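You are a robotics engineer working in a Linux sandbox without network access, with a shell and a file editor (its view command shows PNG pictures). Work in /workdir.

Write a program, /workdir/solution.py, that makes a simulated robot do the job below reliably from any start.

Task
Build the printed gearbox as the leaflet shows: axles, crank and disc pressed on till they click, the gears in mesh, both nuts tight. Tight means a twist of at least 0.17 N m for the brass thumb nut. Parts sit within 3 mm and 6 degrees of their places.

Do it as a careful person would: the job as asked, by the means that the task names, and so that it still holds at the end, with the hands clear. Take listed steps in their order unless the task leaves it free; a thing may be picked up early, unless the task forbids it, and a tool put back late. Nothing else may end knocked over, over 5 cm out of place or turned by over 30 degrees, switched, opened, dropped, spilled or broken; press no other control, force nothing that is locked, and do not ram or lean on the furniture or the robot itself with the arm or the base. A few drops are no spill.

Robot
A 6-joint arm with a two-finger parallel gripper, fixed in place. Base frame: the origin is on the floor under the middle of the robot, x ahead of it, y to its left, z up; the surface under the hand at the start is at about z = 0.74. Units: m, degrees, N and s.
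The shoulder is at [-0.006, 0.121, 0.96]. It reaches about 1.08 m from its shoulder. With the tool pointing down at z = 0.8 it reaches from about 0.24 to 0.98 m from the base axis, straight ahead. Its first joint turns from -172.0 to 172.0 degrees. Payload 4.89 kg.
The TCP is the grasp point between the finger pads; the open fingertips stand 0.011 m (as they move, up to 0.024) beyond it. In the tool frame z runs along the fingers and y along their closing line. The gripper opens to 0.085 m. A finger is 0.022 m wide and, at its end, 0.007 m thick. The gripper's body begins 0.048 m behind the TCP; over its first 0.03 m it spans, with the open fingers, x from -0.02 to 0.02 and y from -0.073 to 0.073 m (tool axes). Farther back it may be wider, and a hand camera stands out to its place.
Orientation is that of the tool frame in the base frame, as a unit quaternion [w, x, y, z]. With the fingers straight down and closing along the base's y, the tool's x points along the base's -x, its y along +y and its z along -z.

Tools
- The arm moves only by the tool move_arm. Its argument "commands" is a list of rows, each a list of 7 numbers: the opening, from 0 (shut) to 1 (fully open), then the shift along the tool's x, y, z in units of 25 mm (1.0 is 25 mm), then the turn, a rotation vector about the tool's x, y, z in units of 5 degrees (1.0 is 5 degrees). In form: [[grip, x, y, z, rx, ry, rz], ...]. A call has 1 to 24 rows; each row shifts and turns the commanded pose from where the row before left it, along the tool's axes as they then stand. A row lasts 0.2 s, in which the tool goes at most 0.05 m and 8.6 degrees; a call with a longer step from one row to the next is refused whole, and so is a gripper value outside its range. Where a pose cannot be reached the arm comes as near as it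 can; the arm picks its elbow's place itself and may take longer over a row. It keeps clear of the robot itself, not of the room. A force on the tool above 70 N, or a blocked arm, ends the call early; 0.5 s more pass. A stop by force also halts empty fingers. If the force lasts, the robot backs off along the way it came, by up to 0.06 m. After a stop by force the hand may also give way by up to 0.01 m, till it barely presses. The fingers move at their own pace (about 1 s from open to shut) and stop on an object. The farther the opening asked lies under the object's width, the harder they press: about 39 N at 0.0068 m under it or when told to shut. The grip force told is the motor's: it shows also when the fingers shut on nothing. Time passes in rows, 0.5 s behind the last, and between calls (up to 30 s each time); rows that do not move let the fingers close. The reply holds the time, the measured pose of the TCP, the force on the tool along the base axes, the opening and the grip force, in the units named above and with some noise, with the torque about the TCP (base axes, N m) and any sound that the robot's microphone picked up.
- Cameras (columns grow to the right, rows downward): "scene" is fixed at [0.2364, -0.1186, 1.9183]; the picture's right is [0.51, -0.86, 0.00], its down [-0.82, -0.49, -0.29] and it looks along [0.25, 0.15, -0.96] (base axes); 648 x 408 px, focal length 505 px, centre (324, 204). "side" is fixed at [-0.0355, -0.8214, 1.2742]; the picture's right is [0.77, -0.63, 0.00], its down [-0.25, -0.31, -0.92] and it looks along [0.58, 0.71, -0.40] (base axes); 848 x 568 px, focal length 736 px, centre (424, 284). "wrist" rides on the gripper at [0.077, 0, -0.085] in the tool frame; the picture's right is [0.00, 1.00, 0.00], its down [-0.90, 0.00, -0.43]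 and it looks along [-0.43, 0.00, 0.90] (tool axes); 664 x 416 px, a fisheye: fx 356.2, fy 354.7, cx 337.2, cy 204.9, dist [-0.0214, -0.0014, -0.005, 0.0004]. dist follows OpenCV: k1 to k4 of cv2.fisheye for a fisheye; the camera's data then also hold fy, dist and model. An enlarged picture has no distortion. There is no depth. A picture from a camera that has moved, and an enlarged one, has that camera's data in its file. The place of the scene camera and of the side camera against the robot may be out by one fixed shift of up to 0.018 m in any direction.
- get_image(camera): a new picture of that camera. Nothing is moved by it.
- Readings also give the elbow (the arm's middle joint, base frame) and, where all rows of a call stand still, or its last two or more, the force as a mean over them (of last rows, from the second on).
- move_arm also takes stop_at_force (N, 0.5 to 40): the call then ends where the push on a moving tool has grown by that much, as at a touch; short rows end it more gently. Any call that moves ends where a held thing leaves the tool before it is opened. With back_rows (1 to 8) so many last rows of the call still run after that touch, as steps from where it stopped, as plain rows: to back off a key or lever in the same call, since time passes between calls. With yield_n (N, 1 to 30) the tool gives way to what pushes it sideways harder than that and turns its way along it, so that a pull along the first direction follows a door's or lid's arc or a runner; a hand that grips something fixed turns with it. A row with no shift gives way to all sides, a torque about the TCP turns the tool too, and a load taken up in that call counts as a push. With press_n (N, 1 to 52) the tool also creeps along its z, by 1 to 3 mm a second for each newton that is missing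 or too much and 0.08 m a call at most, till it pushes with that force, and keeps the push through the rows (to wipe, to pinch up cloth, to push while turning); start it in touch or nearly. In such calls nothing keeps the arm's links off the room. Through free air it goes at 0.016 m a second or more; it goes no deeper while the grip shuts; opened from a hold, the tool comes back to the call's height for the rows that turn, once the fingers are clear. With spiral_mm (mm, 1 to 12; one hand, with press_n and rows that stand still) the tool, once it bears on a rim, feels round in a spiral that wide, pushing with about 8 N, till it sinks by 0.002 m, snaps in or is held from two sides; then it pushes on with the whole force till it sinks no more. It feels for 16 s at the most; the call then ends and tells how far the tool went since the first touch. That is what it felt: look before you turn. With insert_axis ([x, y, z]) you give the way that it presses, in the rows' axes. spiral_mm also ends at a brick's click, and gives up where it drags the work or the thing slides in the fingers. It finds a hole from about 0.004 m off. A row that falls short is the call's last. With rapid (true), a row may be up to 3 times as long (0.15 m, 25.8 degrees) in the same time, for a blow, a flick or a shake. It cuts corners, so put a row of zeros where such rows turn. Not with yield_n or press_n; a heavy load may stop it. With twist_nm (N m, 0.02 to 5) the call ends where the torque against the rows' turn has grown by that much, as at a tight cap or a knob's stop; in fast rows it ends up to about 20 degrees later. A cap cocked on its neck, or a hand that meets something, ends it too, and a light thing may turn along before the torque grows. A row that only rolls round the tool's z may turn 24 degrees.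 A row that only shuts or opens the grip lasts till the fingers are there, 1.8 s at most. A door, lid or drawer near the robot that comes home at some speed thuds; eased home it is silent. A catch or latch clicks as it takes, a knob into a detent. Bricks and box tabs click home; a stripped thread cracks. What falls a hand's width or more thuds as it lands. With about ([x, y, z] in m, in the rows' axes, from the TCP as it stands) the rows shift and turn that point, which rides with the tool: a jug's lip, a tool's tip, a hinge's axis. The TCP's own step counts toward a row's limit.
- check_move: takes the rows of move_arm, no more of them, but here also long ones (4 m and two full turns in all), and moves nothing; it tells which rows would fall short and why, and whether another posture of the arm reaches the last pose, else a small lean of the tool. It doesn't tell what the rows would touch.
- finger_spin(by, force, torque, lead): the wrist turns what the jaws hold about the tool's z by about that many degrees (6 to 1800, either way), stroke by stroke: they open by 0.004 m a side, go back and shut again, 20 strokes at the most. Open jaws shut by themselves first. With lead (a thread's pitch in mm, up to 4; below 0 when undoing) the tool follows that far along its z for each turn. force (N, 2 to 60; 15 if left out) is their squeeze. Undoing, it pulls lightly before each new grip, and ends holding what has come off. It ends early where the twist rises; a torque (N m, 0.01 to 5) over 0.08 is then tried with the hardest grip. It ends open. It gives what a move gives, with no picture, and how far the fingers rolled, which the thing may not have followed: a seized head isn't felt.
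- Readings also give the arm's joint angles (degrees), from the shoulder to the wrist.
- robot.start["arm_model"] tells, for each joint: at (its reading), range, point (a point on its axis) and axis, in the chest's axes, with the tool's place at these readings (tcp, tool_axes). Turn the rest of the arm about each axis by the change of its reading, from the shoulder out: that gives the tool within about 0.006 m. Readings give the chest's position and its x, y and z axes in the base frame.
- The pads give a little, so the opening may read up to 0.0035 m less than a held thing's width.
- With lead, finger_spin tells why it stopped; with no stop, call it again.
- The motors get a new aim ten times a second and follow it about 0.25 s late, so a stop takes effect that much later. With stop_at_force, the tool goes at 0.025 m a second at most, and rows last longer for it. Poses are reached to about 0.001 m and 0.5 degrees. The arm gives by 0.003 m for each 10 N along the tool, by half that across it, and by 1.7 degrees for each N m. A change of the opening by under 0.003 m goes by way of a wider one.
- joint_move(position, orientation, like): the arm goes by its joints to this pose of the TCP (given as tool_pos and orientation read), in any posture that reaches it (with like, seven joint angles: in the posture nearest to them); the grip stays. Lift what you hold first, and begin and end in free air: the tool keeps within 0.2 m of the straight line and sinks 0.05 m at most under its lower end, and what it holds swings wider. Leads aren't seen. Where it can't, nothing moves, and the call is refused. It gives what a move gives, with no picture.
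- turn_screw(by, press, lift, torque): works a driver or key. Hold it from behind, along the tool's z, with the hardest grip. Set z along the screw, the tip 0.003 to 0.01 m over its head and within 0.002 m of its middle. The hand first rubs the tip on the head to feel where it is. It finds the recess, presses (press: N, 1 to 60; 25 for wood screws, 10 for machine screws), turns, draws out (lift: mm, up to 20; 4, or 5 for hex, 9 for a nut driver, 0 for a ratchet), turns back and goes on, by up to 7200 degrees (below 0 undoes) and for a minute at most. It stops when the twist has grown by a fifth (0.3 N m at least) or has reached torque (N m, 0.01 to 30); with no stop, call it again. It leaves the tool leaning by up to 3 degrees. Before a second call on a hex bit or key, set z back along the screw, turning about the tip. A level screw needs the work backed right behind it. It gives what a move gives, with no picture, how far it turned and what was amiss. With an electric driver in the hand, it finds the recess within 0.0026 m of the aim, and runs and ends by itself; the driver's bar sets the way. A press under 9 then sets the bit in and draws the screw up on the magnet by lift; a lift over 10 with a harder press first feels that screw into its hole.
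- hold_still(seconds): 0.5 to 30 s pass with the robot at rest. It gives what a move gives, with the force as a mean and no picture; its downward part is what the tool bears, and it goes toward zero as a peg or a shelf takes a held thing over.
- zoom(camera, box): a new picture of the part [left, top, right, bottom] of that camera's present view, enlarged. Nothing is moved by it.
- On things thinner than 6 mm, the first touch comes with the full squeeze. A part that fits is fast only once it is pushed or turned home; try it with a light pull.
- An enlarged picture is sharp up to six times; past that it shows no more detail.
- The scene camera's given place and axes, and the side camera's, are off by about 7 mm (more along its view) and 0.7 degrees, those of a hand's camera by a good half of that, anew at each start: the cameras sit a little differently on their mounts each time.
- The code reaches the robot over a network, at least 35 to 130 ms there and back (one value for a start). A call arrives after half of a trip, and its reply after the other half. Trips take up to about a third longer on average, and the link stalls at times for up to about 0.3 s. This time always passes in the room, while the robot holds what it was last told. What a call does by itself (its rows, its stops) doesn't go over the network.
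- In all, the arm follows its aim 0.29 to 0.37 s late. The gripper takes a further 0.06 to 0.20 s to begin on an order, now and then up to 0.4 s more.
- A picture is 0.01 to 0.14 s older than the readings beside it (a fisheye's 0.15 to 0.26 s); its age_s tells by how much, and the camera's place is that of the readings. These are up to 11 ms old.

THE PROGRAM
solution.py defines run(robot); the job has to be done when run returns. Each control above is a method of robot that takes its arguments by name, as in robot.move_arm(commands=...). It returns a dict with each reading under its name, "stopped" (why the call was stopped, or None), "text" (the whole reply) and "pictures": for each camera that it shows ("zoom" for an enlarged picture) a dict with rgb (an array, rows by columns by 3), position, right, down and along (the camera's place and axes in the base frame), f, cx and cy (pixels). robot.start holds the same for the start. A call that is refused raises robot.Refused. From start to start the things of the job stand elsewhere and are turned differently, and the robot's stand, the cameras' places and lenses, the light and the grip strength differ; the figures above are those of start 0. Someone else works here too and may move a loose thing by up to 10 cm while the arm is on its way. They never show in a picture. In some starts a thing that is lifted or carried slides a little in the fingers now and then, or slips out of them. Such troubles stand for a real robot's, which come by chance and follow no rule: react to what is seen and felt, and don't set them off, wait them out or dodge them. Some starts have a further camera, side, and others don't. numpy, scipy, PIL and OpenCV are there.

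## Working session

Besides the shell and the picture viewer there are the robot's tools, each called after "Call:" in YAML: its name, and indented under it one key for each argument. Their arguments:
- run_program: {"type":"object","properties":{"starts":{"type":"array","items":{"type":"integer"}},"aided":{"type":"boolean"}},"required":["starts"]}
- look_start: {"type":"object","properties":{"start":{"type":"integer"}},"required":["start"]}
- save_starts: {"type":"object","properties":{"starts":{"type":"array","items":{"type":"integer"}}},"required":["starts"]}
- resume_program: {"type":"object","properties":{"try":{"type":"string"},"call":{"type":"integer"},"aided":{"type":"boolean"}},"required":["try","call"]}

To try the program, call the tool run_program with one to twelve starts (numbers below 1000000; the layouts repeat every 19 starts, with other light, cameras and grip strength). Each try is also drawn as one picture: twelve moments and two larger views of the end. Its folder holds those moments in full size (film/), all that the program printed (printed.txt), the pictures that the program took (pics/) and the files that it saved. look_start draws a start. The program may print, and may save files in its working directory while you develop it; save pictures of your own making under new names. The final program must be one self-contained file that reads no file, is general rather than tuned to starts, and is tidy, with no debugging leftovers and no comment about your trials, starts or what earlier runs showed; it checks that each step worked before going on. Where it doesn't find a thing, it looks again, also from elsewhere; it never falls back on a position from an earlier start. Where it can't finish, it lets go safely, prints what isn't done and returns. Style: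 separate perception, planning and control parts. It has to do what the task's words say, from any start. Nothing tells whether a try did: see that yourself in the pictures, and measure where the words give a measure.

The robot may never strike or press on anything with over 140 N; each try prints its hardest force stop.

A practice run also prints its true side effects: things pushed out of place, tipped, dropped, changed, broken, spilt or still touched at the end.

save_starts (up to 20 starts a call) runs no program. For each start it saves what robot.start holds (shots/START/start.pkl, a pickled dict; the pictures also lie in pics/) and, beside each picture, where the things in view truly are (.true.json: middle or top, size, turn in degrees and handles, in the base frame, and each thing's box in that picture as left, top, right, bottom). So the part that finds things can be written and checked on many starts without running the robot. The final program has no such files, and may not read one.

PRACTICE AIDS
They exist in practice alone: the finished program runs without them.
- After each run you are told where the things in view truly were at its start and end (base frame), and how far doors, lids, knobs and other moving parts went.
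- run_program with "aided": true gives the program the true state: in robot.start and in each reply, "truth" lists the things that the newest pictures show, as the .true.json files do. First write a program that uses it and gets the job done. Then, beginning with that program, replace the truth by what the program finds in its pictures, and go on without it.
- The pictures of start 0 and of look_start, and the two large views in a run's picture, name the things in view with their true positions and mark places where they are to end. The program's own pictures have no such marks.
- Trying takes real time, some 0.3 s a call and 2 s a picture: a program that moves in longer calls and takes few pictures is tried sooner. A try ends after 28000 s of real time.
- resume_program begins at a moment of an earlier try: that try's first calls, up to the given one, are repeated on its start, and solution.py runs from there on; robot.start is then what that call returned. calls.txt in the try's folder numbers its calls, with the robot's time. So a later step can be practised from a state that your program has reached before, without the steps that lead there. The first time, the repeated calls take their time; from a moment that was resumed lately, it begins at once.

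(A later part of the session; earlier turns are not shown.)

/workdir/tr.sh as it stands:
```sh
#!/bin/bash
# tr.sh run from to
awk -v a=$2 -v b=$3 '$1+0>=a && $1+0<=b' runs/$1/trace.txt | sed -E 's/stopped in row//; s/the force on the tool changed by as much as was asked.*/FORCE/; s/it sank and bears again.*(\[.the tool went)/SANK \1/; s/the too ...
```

```bash
cd /workdir && ./tr.sh 025_start79 205 258 190 | grep -v "pic \|send<travel" | sed 's/send<//; s/Mz [-0-9.]* //' ; echo; ./tr.sh 025_start79 950 990 190 | grep -v "pic \|send<travel" | sed 's/send<//; s/Mz [-0-9.]* //'
```

```text
 205.4 set_fingers [634.1 39.2 868.7] F [-0.3, -0.4, -1.0] gap 0.0224 0.1 
 212.8 refit axle [607.1 56.6 765.1] yaw -46.7 tilt 90.0 m 0.92 moved [-0.6 -0.5 0. ]
 214.5 grasp [652. 7.5 787.1] F [0.0, -0.2, 0.0] gap 0.0224 0.0 
 216.1 set_fingers [652. 7.5 787.2] F [-0.7, 0.8, 0.7] gap 0.0077 38.2 
 216.1 in hand axle moved [-0.2 -0.2 -0.2] tilt 90.0 m 0.75 (was 0.92)
 217.8 fetch [651.2 7. 816. ] held@[-42.8 -6.6 32.7] F [-0.2, -0.3, -0.5] gap 0.0077 38.2 
 223.0 in hand axle moved [0. 0.2 0.4] tilt 0.7 m 0.48 (was 0.75)
 223.0 in hand SWING axle moved [0. 0.2 0.4] tilt 0.7 m 0.48 (was 0.75)
 223.0 base True base [612.5 11.5 739.1] yaw -89.8 tilt 0.0 m 0.86
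 225.6 in hand axle SLID moved [ 0. 0.1 -2. ] tilt 0.6 m 0.46 (was 0.48)
 225.6 in hand SWING axle SLID moved [-1.7 0.1 1.5] tilt 1.9 m 0.48 (was 0.48)
 225.6 base True base [612.4 11.5 739.1] yaw -89.9 tilt 0.0 m 0.82
 227.7 sink [611.4 93.4 842.2] held@[-59. -0.8 13.9] F [0.4, -0.1, -0.5] gap 0.0077 37.8 
 227.7 in hand axle moved [0. 0. 0.1] tilt 0.3 m 0.47 (was 0.48)
 227.7 in hand SWING axle SLID moved [-30.4 0.1 7.2] tilt 30.4 m 0.56 (was 0.48)
 227.7 base True base [612.5 12.4 739.1] yaw -89.8 tilt 0.0 m 0.78
 229.9 sink [611.4 86.8 854.1] held@[-57.7 -0.6 23.1] F [-0.2, -0.4, -0.8] gap 0.0077 37.8 
 231.3 sink [612. 88. 850.2] held@[-58.7 0. 19.3] F [0.6, -0.6, 0.5] gap 0.0077 37.4 
 234.8 lower [611.8 85.5 823.6] held@[-55.7 -0.1 -7.2] F [0.7, -1.8, 1.1] gap 0.0077 37.3 14: FORCE
 243.2 lower [612.7 69.5 786.8] held@[-45.6 -0.3 -45.2] F [0.3, -2.2, 2.0] gap 0.0077 37.6 [': [0.0008, -0.016, -0.0365]'] 2: it sank and bears again, or is held from two sides;
 245.2 lower [612.3 69.6 796.7] held@[-45.4 -0.8 -35.3] F [0.3, -3.8, -2.2] gap 0.0077 37.8 
 246.8 fasten [612.7 69.7 786.8] held@[-45.6 -0.1 -45.2] F [-2.6, -3.0, 16.4] gap 0.0077 37.7 
 247.9 fasten [613. 69.7 786.9] held@[-45.5 0.1 -45.1] F [-2.7, -3.4, 6.0] gap 0.0077 37.8 
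 249.9 set_fingers [613. 69.6 786.9] F [0.2, 0.7, 1.1] gap 0.0176 0.1 
 252.3 rise [611.7 70. 875.8] F [0.3, 1.3, 0.1] gap 0.0176 0.1 
 253.8 rise [611.8 70.1 875.7] F [-0.6, -0.3, 0.7] gap 0.0176 0.1 
 256.0 set_fingers [611.7 70.1 875.7] F [-0.2, 0.2, 1.0] gap 0.085 0.0 
 256.0 !! the axle at x = -58 mm: it did not click
 257.2 rise [611.7 70.1 875.7] F [0.9, 0.8, 0.3] gap 0.085 0.0 

 950.1 set_fingers [686. 123.2 765.2] F [-0.5, 0.0, 0.6] gap 0.0078 37.5 
 950.1 TRUTH [678. 92. 744.] t90 y166.0; [612. -6. 783.] t0 y163.0; [611. 33. 783.] t0 y101.0
 950.1 in hand axle SLID moved [0.1 0.9 0.1] tilt 90.0 m 0.55 (was 0.72)
 951.8 fetch [685.9 123. 795.7] held@[-45.6 58.7 11.9] F [0.6, 0.0, 0.1] gap 0.0078 37.6 
 956.6 TRUTH [611. -46. 876.] t179 y92.0; [612. -6. 783.] t0 y163.0; [611. 33. 783.] t0 y101.0
 956.6 in hand axle moved [ 0. -0.3 0.1] tilt 1.4 m 0.62 (was 0.55)
 956.6 base True base [612.6 12.8 739.1] yaw -89.7 tilt 0.0 m 0.85
 958.8 sink [612.2 -68.4 839.4] held@[58.6 -1.6 12.4] F [-0.5, -0.7, -0.8] gap 0.0078 38.4 
 958.8 TRUTH [611. -46. 808.] t179 y93.0; [612. -6. 783.] t0 y163.0; [611. 33. 783.] t0 y101.0
 958.8 in hand axle SLID moved [ 0. -0.1 2.1] tilt 1.4 m 0.41 (was 0.62)
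 958.8 in hand SWING axle SLID moved [-22.6 -0.4 19.9] tilt 23.9 m 0.36 (was 0.62)
 958.8 base True base [612.5 13.3 739.1] yaw -89.7 tilt 0.0 m 0.77
 961.6 sink [613.7 -67.8 862. ] held@[58.6 0.9 23.2] F [-0.3, -0.3, 0.2] gap 0.0078 37.7 
 962.9 sink [613.5 -67.7 858.1] held@[57.7 0.6 19.5] F [-0.1, -0.1, -1.2] gap 0.0078 37.5 
 966.2 lower [613.8 -69.2 832. ] held@[59.3 0.8 -6.6] F [-0.1, 0.0, 0.6] gap 0.0078 37.5 13: FORCE
 974.5 lower [612.9 -54.7 807.9] held@[ 38.3 -0.3 -28.4] F [0.4, 0.2, -0.3] gap 0.0073 38.2 [': [-0.001, 0.0144, -0.0237]'] 2: it sank and bears again, or is held from two sides
 976.0 lower [613.7 -53.4 804.5] held@[ 37. 0.5 -31.8] F [-1.5, 3.3, 4.8] gap 0.0073 37.6 
 977.6 fasten [613.8 -51.3 796.8] held@[ 34.5 0.7 -39.4] F [0.1, 10.8, 5.8] gap 0.0073 38.0 
 978.7 fasten [613.9 -51.4 796.9] held@[ 34.5 0.9 -39.3] F [-0.5, 11.9, 4.2] gap 0.0073 37.2 
 980.3 fasten [614.1 -51.4 796.9] held@[ 34.5 1.3 -39.3] F [0.8, 11.3, 4.0] gap 0.0073 37.6 
 982.7 set_fingers [614.1 -51.2 797. ] F [-0.9, -0.6, 0.1] gap 0.0174 0.0 
 984.2 set_fingers [614.1 -51.2 797. ] F [0.0, 0.0, -0.5] gap 0.0174 0.1 
 986.4 rise [613.6 -54.5 879.7] F [-0.5, -0.4, 0.2] gap 0.0174 0.0 
 988.6 set_fingers [613.6 -54.6 879.6] F [0.4, -0.6, 0.7] gap 0.0852 0.0 
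 988.6 !! the axle at x = 58 mm: it did not click
 989.8 rise [613.6 -54.6 879.6] F [0.3, 0.8, -0.2] gap 0.0852 0.0 
```

```bash
cd /workdir && ls && wc -l src/*.py && cmp solution.py final_a.py && echo same
```

```text
axcases.pkl
axd.py
cal005.pkl
cal010.pkl
cfg.py
chg.py
chg2.py
dev.py
e1.py
e2.py
e3.py
e4.py
e5.py
e6.py
e7.py
ed.py
endv.py
final_a.py
fix010.pkl
fp.py
lib0.py
mk.py
mkx.py
mont.py
new.txt
old
p1.py
p10.py
p2.py
p3.py
p4.py
p5.py
p6.py
p7.py
p8.py
p9.py
pics
pv.py
rp.py
runs
shots
show.py
solution.py
src
src_014
src_016
src_018
src_019
src_020
src_021
src_024
start0
sv.py
t1.py
t10.py
t100.py
t101.py
t102.py
t103.py
t104.py
t105.py
t106.py
t107.py
t108.py
t109.py
t11.py
t110.py
t111.py
t12.py
t13.py
t14.py
t15.py
t16.py
t2.py
t20.py
t21.py
t22.py
t23.py
t24.py
t25.py
t26.py
t27.py
t3.py
t30.py
t31.py
t32.py
t33.py
t34.py
t35.py
t4.py
t40.py
t41.py
t42.py
t43.py
t44.py
t45.py
t46.py
t47.py
t5.py
t50.py
t51.py
t52.py
t53.py
t54.py
t55.py
t56.py
t57.py
t58.py
t59.py
t6.py
t60.py
t61.py
t62.py
t63.py
t64.py
t65.py
t66.py
t67.py
t68.py
t69.py
t7.py
t70.py
t71.py
t72.py
t73.py
t74.py
t75.py
t76.py
t77.py
t78.py
t79.py
t8.py
t80.py
t81.py
t82.py
t83.py
t84.py
t85.py
t86.py
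t87.py
t88.py
t9.py
t90.py
t91.py
t92.py
t93.py
t94.py
t95.py
t96.py
t97.py
t98.py
t99.py
tail_dev.py
tail_drop.py
tail_drop2.py
tail_drop3.py
tail_drop4.py
tr.sh
trace.txt
v
vis0.py
x1.py
x1run.py
x2run.py
x3run.py
x4run.py
x5run.py
    24 src/a_head.py
   278 src/b_geom.py
    90 src/b_models.py
   285 src/c_view.py
   522 src/d_find.py
   162 src/e_arm.py
   297 src/e_plan.py
   132 src/f_ctl.py
   186 src/g_scout.py
   375 src/h_build.py
  2351 total
same
```

```bash
cd /workdir && cat src/h_build.py
```

```text
class Builder:
    """Fetches the parts and fits them, checking each one before the next."""

    def __init__(self, arm, scout):
        self.arm, self.scout, self.bench, self.planner = arm, scout, scout.bench, scout.planner
        self.slid = 0.0         # how far the part in the hand was seen to slide in the fingers
        self.tries = 0          # how often it was brought to its place with this grip
        self.brought = False    # whether the part of this step has gone towards its pin since it was last taken
        self.last_seen = self.bench.base.position

    # ---------------------------------------------------------------- taking a part

    def choose(self, step):
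        """A grip on a loose part for the step; None if a part had first to be brought into the open."""
        bench, awkward = self.bench, []
        if bench.missing[step.model]:
            self.scout.seek(self.last_seen)
        parts = [part for part in bench.loose if part.model is step.model]
        if not parts:
            raise Impasse(f"no {step.model.name} was found")
        for part in sorted(parts, key=self.planner.urgency):
            self.last_seen, part = part.middle, self.scout.revisit(part) if part in bench.loose else None
            if part is None:
                raise Mishap("it is no longer where it was")
            grip = self.planner.grip(part, step)
            if grip is not None:
                return grip
            awkward.append(part)
        if not any(map(self.move_aside, awkward)):
            raise Mishap("it cannot be gripped where it lies")
        return None

    def move_aside(self, part):
        """Brings a part that cannot be gripped into the open; tells whether there was a way to."""
        if self.planner.remoteness(part.middle):
            return self.drag(part) or self.shove(part)
        return self.shove(part) or self.drag(part)

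    def shove(self, part):
        """Pushes a part aside with the shut fingertips; tells whether there was a way to."""
        arm, plan = self.arm, self.planner.shoving(part)
        if plan is None:
            return False
        start, way, idle = plan
        self.planner.failed.append(start)
        arm.set_fingers(0, still=2)
        if not self.scout.travel([shifted(start, UP * 0.015)]):
            return False
        if arm.move(start, step=3 * MM, stop_at_force=4):
            arm.follow([shifted(start, way * share) for share in np.linspace(0, 1, 20)], stop_at_force=6)
            run = length(arm.pose[:3, 3] - start[:3, 3])
            part.pose = shifted(part.pose, way * max(0.0, run - idle) / length(way))
            arm.follow([shifted(start, way * share) for share in np.linspace(run / length(way), 0, 10)])
        self.rise(self.bench.table + DECK * MM + HOVER)
        return True

    def drag(self, part):
        """Bears lightly on a part with the shut fingertips and draws it aside; tells whether there was a way to."""
        arm, plan = self.arm, self.planner.dragging(part)
        if plan is None:
            return False
        pose, way = plan
        arm.set_fingers(0, still=2)
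        if not self.scout.travel([shifted(pose, UP * 0.015)]):
            return False
        arm.move(shifted(pose, -UP * 3 * MM), step=2 * MM, stop_at_force=3)
        arm.shift(way, step=4 * MM, press_n=3, **self.downward())
        part.pose = shifted(part.pose, (arm.pose[:3, 3] - pose[:3, 3]) * [1, 1, 0])
        self.rise(part.cloud[:, 2].max() + 0.02)
        return True

    def grasp(self, grip):
        """Comes down on a part, shuts the fingers, and sees how it sits in them."""
        arm, bench, part = self.arm, self.bench, grip.part
        radius, rise = max(part.model.radius, 0.03) + 0.01, part.cloud[:, 2].max() + 8 * MM - lowest(grip.pose, grip.width)
        self.planner.failed.append(grip.pose)
        arm.set_fingers(grip.opening)
        if not self.scout.travel([shifted(grip.pose, UP * rise)]):
            raise Mishap("there is no way to it")
        seen = refit([arm.view(part.middle, radius).behind(bench.fixed)], part)
        if seen.match < min(0.3, part.match / 2):
            raise Mishap("it is no longer where it was")
        if not arm.move(shifted(grip.pose, seen.middle - part.middle), step=5 * MM, stop_at_force=8):
            raise Mishap("the fingers met something")
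        arm.set_fingers(0, still=2)
        empty = arm.gap < 6.5 * MM    # a stud is thinner than that, and every part is thicker
        if empty and part.match < SURE:
            bench.mistaken.append(part)
            bench.forget(part)
        if empty or abs(arm.gap + 0.5 * MM - grip.width) > 3 * MM:
            raise Mishap("the fingers did not shut on it as they should")
        self.planner.failed.pop()
        closing = arm.pose[:3, 1]
        across = (arm.pose[:3, 3] - seen.position) @ closing - (grip.pose[:3, 3] - part.position) @ grip.pose[:3, 1]
        view = arm.view(part.middle, radius).behind(bench.fixed)
        held = fit_in_hand(view, seen.at(shifted(seen.pose, closing * across)), arm.pose, direction(heading(closing) + 90), 3 * MM)
        arm.held, arm.width, self.slid, self.tries = held.at(inverse(arm.pose) @ held.pose), grip.width, 0.0, 0
        bench.forget(part)

    def look_at_hold(self, view):
        """Sees whether the part has slid or swung in the fingers."""
        arm = self.arm
        load = fit_in_hand(view, arm.load, arm.pose, arm.pose[:3, 2], 12 * MM)
        if load.match < 0.5:
            load = fit_in_hand(view, arm.load, arm.pose, arm.pose[:3, 2], 12 * MM, apply(arm.pose, UP * 12 * MM))
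        self.slid += length(load.middle - arm.load.middle)
        arm.held = load.at(inverse(arm.pose) @ load.pose)

    def rise(self, level):
        """Takes the hand and its load up above a level; an empty hand opens wide if there is room."""
        arm = self.arm
        for _ in range(2):
            bottom = min(lowest(arm.aim, arm.gap), arm.load.cloud[:, 2].min() if arm.held else np.inf)
            if arm.move(arm.kinematics.drawn_in(shifted(arm.aim, UP * max(0.0, level - bottom))), step=15 * MM):
                break
        if not arm.held and self.planner.space().room(arm.aim, WIDEST) > 3 * MM:
            arm.set_fingers(WIDEST, still=2)

    def let_go(self, clear_of):
        self.arm.held = None
        self.arm.set_fingers(min(self.arm.gap + 10 * MM, WIDEST), still=2)
        self.rise(clear_of)

    def park(self):
        """Sets the part in the hand down on a free spot."""
        arm, self.brought = self.arm, False
        for height in (0.03, 0.02):
            pose = self.planner.parking(arm.held, arm.width, self.last_seen)
            if pose is None:
                raise Mishap("there is no place to set it down")
            if not self.scout.travel([shifted(pose, UP * height)]):
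                self.planner.failed.append(pose)
                raise Mishap("there is no way to where it was to be set down")
            self.look_at_hold(arm.view(arm.load.middle, 0.06))
        arm.move(shifted(pose, -UP * (MM + self.slid)), step=2 * MM, stop_at_force=4)
        load = arm.load
        tip = 90 if load.model is AXLE else 0 if tilt(load.pose) < 70 else load.tip
        part = resting(load.model, tip, heading(load.pose[:3, 2]) if tip else load.yaw, self.bench.support(load.footing))
        self.last_seen = part.middle
        self.bench.loose.append(part)
        self.let_go(load.cloud[:, 2].max() + 0.02)

    def fetch(self, step):
        """Takes a part for the step, setting it down and taking it anew where the first grip will not do."""
        arm, self.brought = self.arm, False
        for _ in range(6):
            grip = self.choose(step)
            if grip is not None:
                self.grasp(grip)
                arm.move(arm.kinematics.drawn_in(shifted(arm.aim, UP * 0.03)), step=10 * MM)
                if grip.direct:
                    return
                self.park()
        raise Mishap("it could not be taken upright")

    # ---------------------------------------------------------------- fitting it

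    def misplacement(self, part, step):
        """How far a part is from the place of a step, along the axes of the base."""
        return apply(inverse(self.bench.base.pose), part.position) - step.place

    def height(self, step):
        return self.misplacement(self.arm.load, step)[2]

    def offset(self, step):
        return length(self.misplacement(self.arm.load, step)[:2])

    def downward(self):
        """What tells a pressing call which way is down."""
        down = -self.arm.aim[2, :3]
        return {} if down[2] > 0.9995 else {"insert_axis": down.tolist()}

    def sight(self, step):
        """Sees the part and the base anew, and tells how far the part is out of line."""
        view = self.arm.view(self.arm.load.position, 0.07)
        self.look_at_hold(view)
        if not self.bench.follow_base(self.scout.masked(view)):
            self.scout.seek_base()
            return np.inf
        return self.offset(step) + tilt(self.arm.load.pose) * MM / 2

    def sink(self, step, over, stride, aside=0.0):
        """Brings the part down to so far over where it enters."""
        seated = self.planner.seated(self.arm.held, step, heading(self.arm.aim[:3, 1]) - 90)
        self.arm.move(shifted(seated, UP * (step.travel + over + self.slid) + aside), step=stride)

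    def line_up(self, step):
        """Brings the part just over its pin or hole, as the pictures show the two."""
        arm, self.tries = self.arm, self.tries + 1
        self.brought, arm.clicked = True, False
        for _ in range(3):
            seated = self.planner.seating(arm.held, arm.width, step, slack=2)
            if seated is None or not self.scout.travel([shifted(seated, UP * (HOVER - step.seat * MM))]):
                self.park()
                raise Mishap("there is no way to its place with this grip")
            if self.sight(step) < 3 * MM:
                break
        else:
            raise Mishap("it could not be lined up")
        if step.model is AXLE:
            self.sink(step, 12 * MM, 15 * MM)
            if self.sight(step) == np.inf:
                raise Mishap("the base was not where it had been")
        for _ in range(3):
            self.sink(step, 7 * MM, 3 * MM)
            self.sink(step, 3.5 * MM, 2 * MM)
            if self.offset(step) < 0.8 * MM:
                break

    def lower(self, step):
        """Slides the part down its pin till it bears; teeth are turned into mesh, and a part that catches is eased on."""
        arm, caught = self.arm, np.inf
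        pecks = [direction(turn) * MM for turn in range(0, 720, 144)] + [np.zeros(3)] if step.model is AXLE else []
        for _ in range(6 + len(pecks)):
            arm.shift(-UP * (self.height(step) + 4 * MM + self.slid), step=2.5 * MM, stop_at_force=9 if step.clicks else 6)
            height = self.height(step)
            if height < (step.loose + 3.5) * MM or step.clicks and arm.clicked:
                return
            if step.model in DRIVEN_BY and height < 13 * MM:
                wiggle = 0.7 * TOOTH * np.sin(np.linspace(0, 2 * np.pi, 20))
                arm.follow([turned(arm.aim, UP * turn, arm.load.position) for turn in wiggle], press_n=2, **self.downward())
            elif pecks and height > 10 * MM:
                self.sink(step, 3 * MM, 2 * MM, aside=pecks.pop())
            elif height < caught - 5 * MM:
                caught = height
                timed_out = arm.follow([], still=2, press_n=5 if step.model is NUT else 8, spiral_mm=3, **self.downward())
                if timed_out and self.height(step) > caught - 6 * MM:
                    break
            else:
                break
        if self.height(step) > step.travel - 10 * MM:
            raise Mishap(f"it stuck {self.height(step) / MM:.0f} mm above its place")

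    def fasten(self, step):
        """Presses or screws the part home if it needs that, and takes the hand off it."""
        arm = self.arm
        if step.clicks:
            arm.follow([], still=4, press_n=0.5 * arm.squeeze, **self.downward())
        arm.shift(UP * max(0.0, arm.force[2] - 1) * GIVE)
        if step.model is NUT:
            self.tighten(step)
        self.let_go(self.bench.table + (DECK + max(step.seat + step.model.height / MM, 68) + 25) * MM)
        if step.clicks and not arm.clicked:
            raise Mishap("it did not click")

    def tighten(self, step):
        """Runs the nut down its stud till it resists a twist well over the one asked for."""
        arm, torque = self.arm, float(np.clip(0.0095 * self.arm.squeeze, 0.2, 0.25))
        underside = arm.load.position[2] - max(0.0, self.height(step) - step.loose * MM)
        too_high, arm.held = lowest(arm.pose, arm.width) - underside - 2 * MM, None
        if abs(too_high) > 1.5 * MM:
            arm.set_fingers(arm.width + 8 * MM, still=2)
            arm.shift(-UP * too_high, step=2 * MM)
        for _ in range(6):
            arm.spin(by=1800, lead=1.0, torque=torque)
            arm.set_fingers(0, still=2)
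            if abs(arm.gap - arm.width) > 3 * MM:
                raise Mishap("it is no longer between the fingers")
            arm.move(turned(arm.aim, -UP * 16, arm.aim[:3, 3]), twist_nm=0.2)
            if "torque" in (arm.reply["stopped"] or ""):
                return
        raise Mishap("it did not come tight")

    def push_home(self, part):
        """Presses on a part with the shut fingertips, harder and harder till it clicks."""
        arm = self.arm
        face = apply(part.pose, UP * max(solid.high for solid in part.model.solids if solid.distance(np.zeros(2)) < 0))
        arm.set_fingers(0, still=2)
        if not self.scout.travel(self.planner.pushing(face, 0.03), self.planner.space(part)):
            raise Mishap("there is no way to press on it")
        arm.clicked = False
        arm.shift(-UP * 0.035, step=3 * MM, stop_at_force=5)
        for force in (12, 20, 30):
            if not arm.clicked:
                arm.follow([], still=6, press_n=force)
        self.rise(face[2] + 0.05)

    def secure_axles(self):
        """Presses the axles that can be got at home again, if something was heard to come loose."""
        if self.arm.popped:
            self.arm.popped = False
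            for axle in (part for part in self.bench.assembly if part.model is AXLE):
                with suppress(Mishap):
                    self.push_home(axle)

    def fit(self, step):
        """Takes a part to its place and fastens it there."""
        if self.arm.held and self.tries >= 2:
            self.park()
        if not self.arm.held:
            self.fetch(step)
        self.line_up(step)
        self.lower(step)
        self.fasten(step)

    def mend(self, step, part):
        """Goes on with a part that is on its pin, but no longer in the hand."""
        if step.clicks:
            self.push_home(part)
        elif self.misplacement(part, step)[2] > SEATED or step.model is NUT:
            grip = self.planner.grip(part, step)
            if grip is None:
                raise Mishap("it cannot be gripped on its pin")
            self.grasp(grip)
            self.lower(step)
            self.fasten(step)

    def inspect(self, step):
        """Checks by a picture that the part is in its place, and enters it as fitted."""
        part = self.scout.on_pin(step)
        if part is None:
            raise Mishap("it does not show in its place")
        if self.misplacement(part, step)[2] > SEATED:
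            raise Mishap(f"it sits {self.misplacement(part, step)[2] / MM:.0f} mm too high")
        self.bench.fitted.append(Thing(step.model, frame(step.place, part.yaw - self.bench.base.yaw)))

    def withdraw(self):
        """After a mishap: takes the hand up out of the work, with the part if it still has it."""
        arm, level = self.arm, self.bench.table + DECK * MM + HOVER
        if arm.lost_at is not None:
            self.last_seen, arm.lost_at = arm.lost_at, None
        elif self.brought:
            self.last_seen = arm.pose[:3, 3]
        if arm.held or arm.opening > 0:
            self.rise(level)
        else:
            self.let_go(level)

    def carry_out(self, step):
        """Does a step, mending what goes amiss."""
        self.brought = False
        for attempt in range(16):
            try:
                if attempt:
                    self.withdraw()
                part = self.scout.on_pin(step) if self.brought and not self.arm.held else None
                if part is None:
                    self.fit(step)
                else:
                    self.mend(step, part)
                self.inspect(step)
                return self.secure_axles()
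            except Mishap as mishap:
                print(f"{step}: {mishap}")
        raise Impasse(f"{step} could not be fitted")

    def finish(self):
        """Leaves the hand empty, open and well above the work."""
        with suppress(Mishap):
            self.withdraw()
            if self.arm.held:
                self.park()
        with suppress(Mishap):
            if self.arm.held:
                self.arm.shift(-UP * (self.arm.load.footing[2] - self.bench.table), step=4 * MM, stop_at_force=4)
        self.let_go(self.bench.table + 0.2)


def run(robot):
    arm, left = Arm(robot), list(STEPS)
    try:
        scout = Scout(arm)
        scout.explore()
        builder = Builder(arm, scout)
        try:
            while left:
                builder.carry_out(left[0])
                del left[0]
        finally:
            builder.finish()
    except (Mishap, Impasse, robot.Refused) as trouble:
        print(f"Stopped: {trouble}")
    print("Not done: " + ", ".join(map(str, left)) if left else "The gearbox is built.")
```

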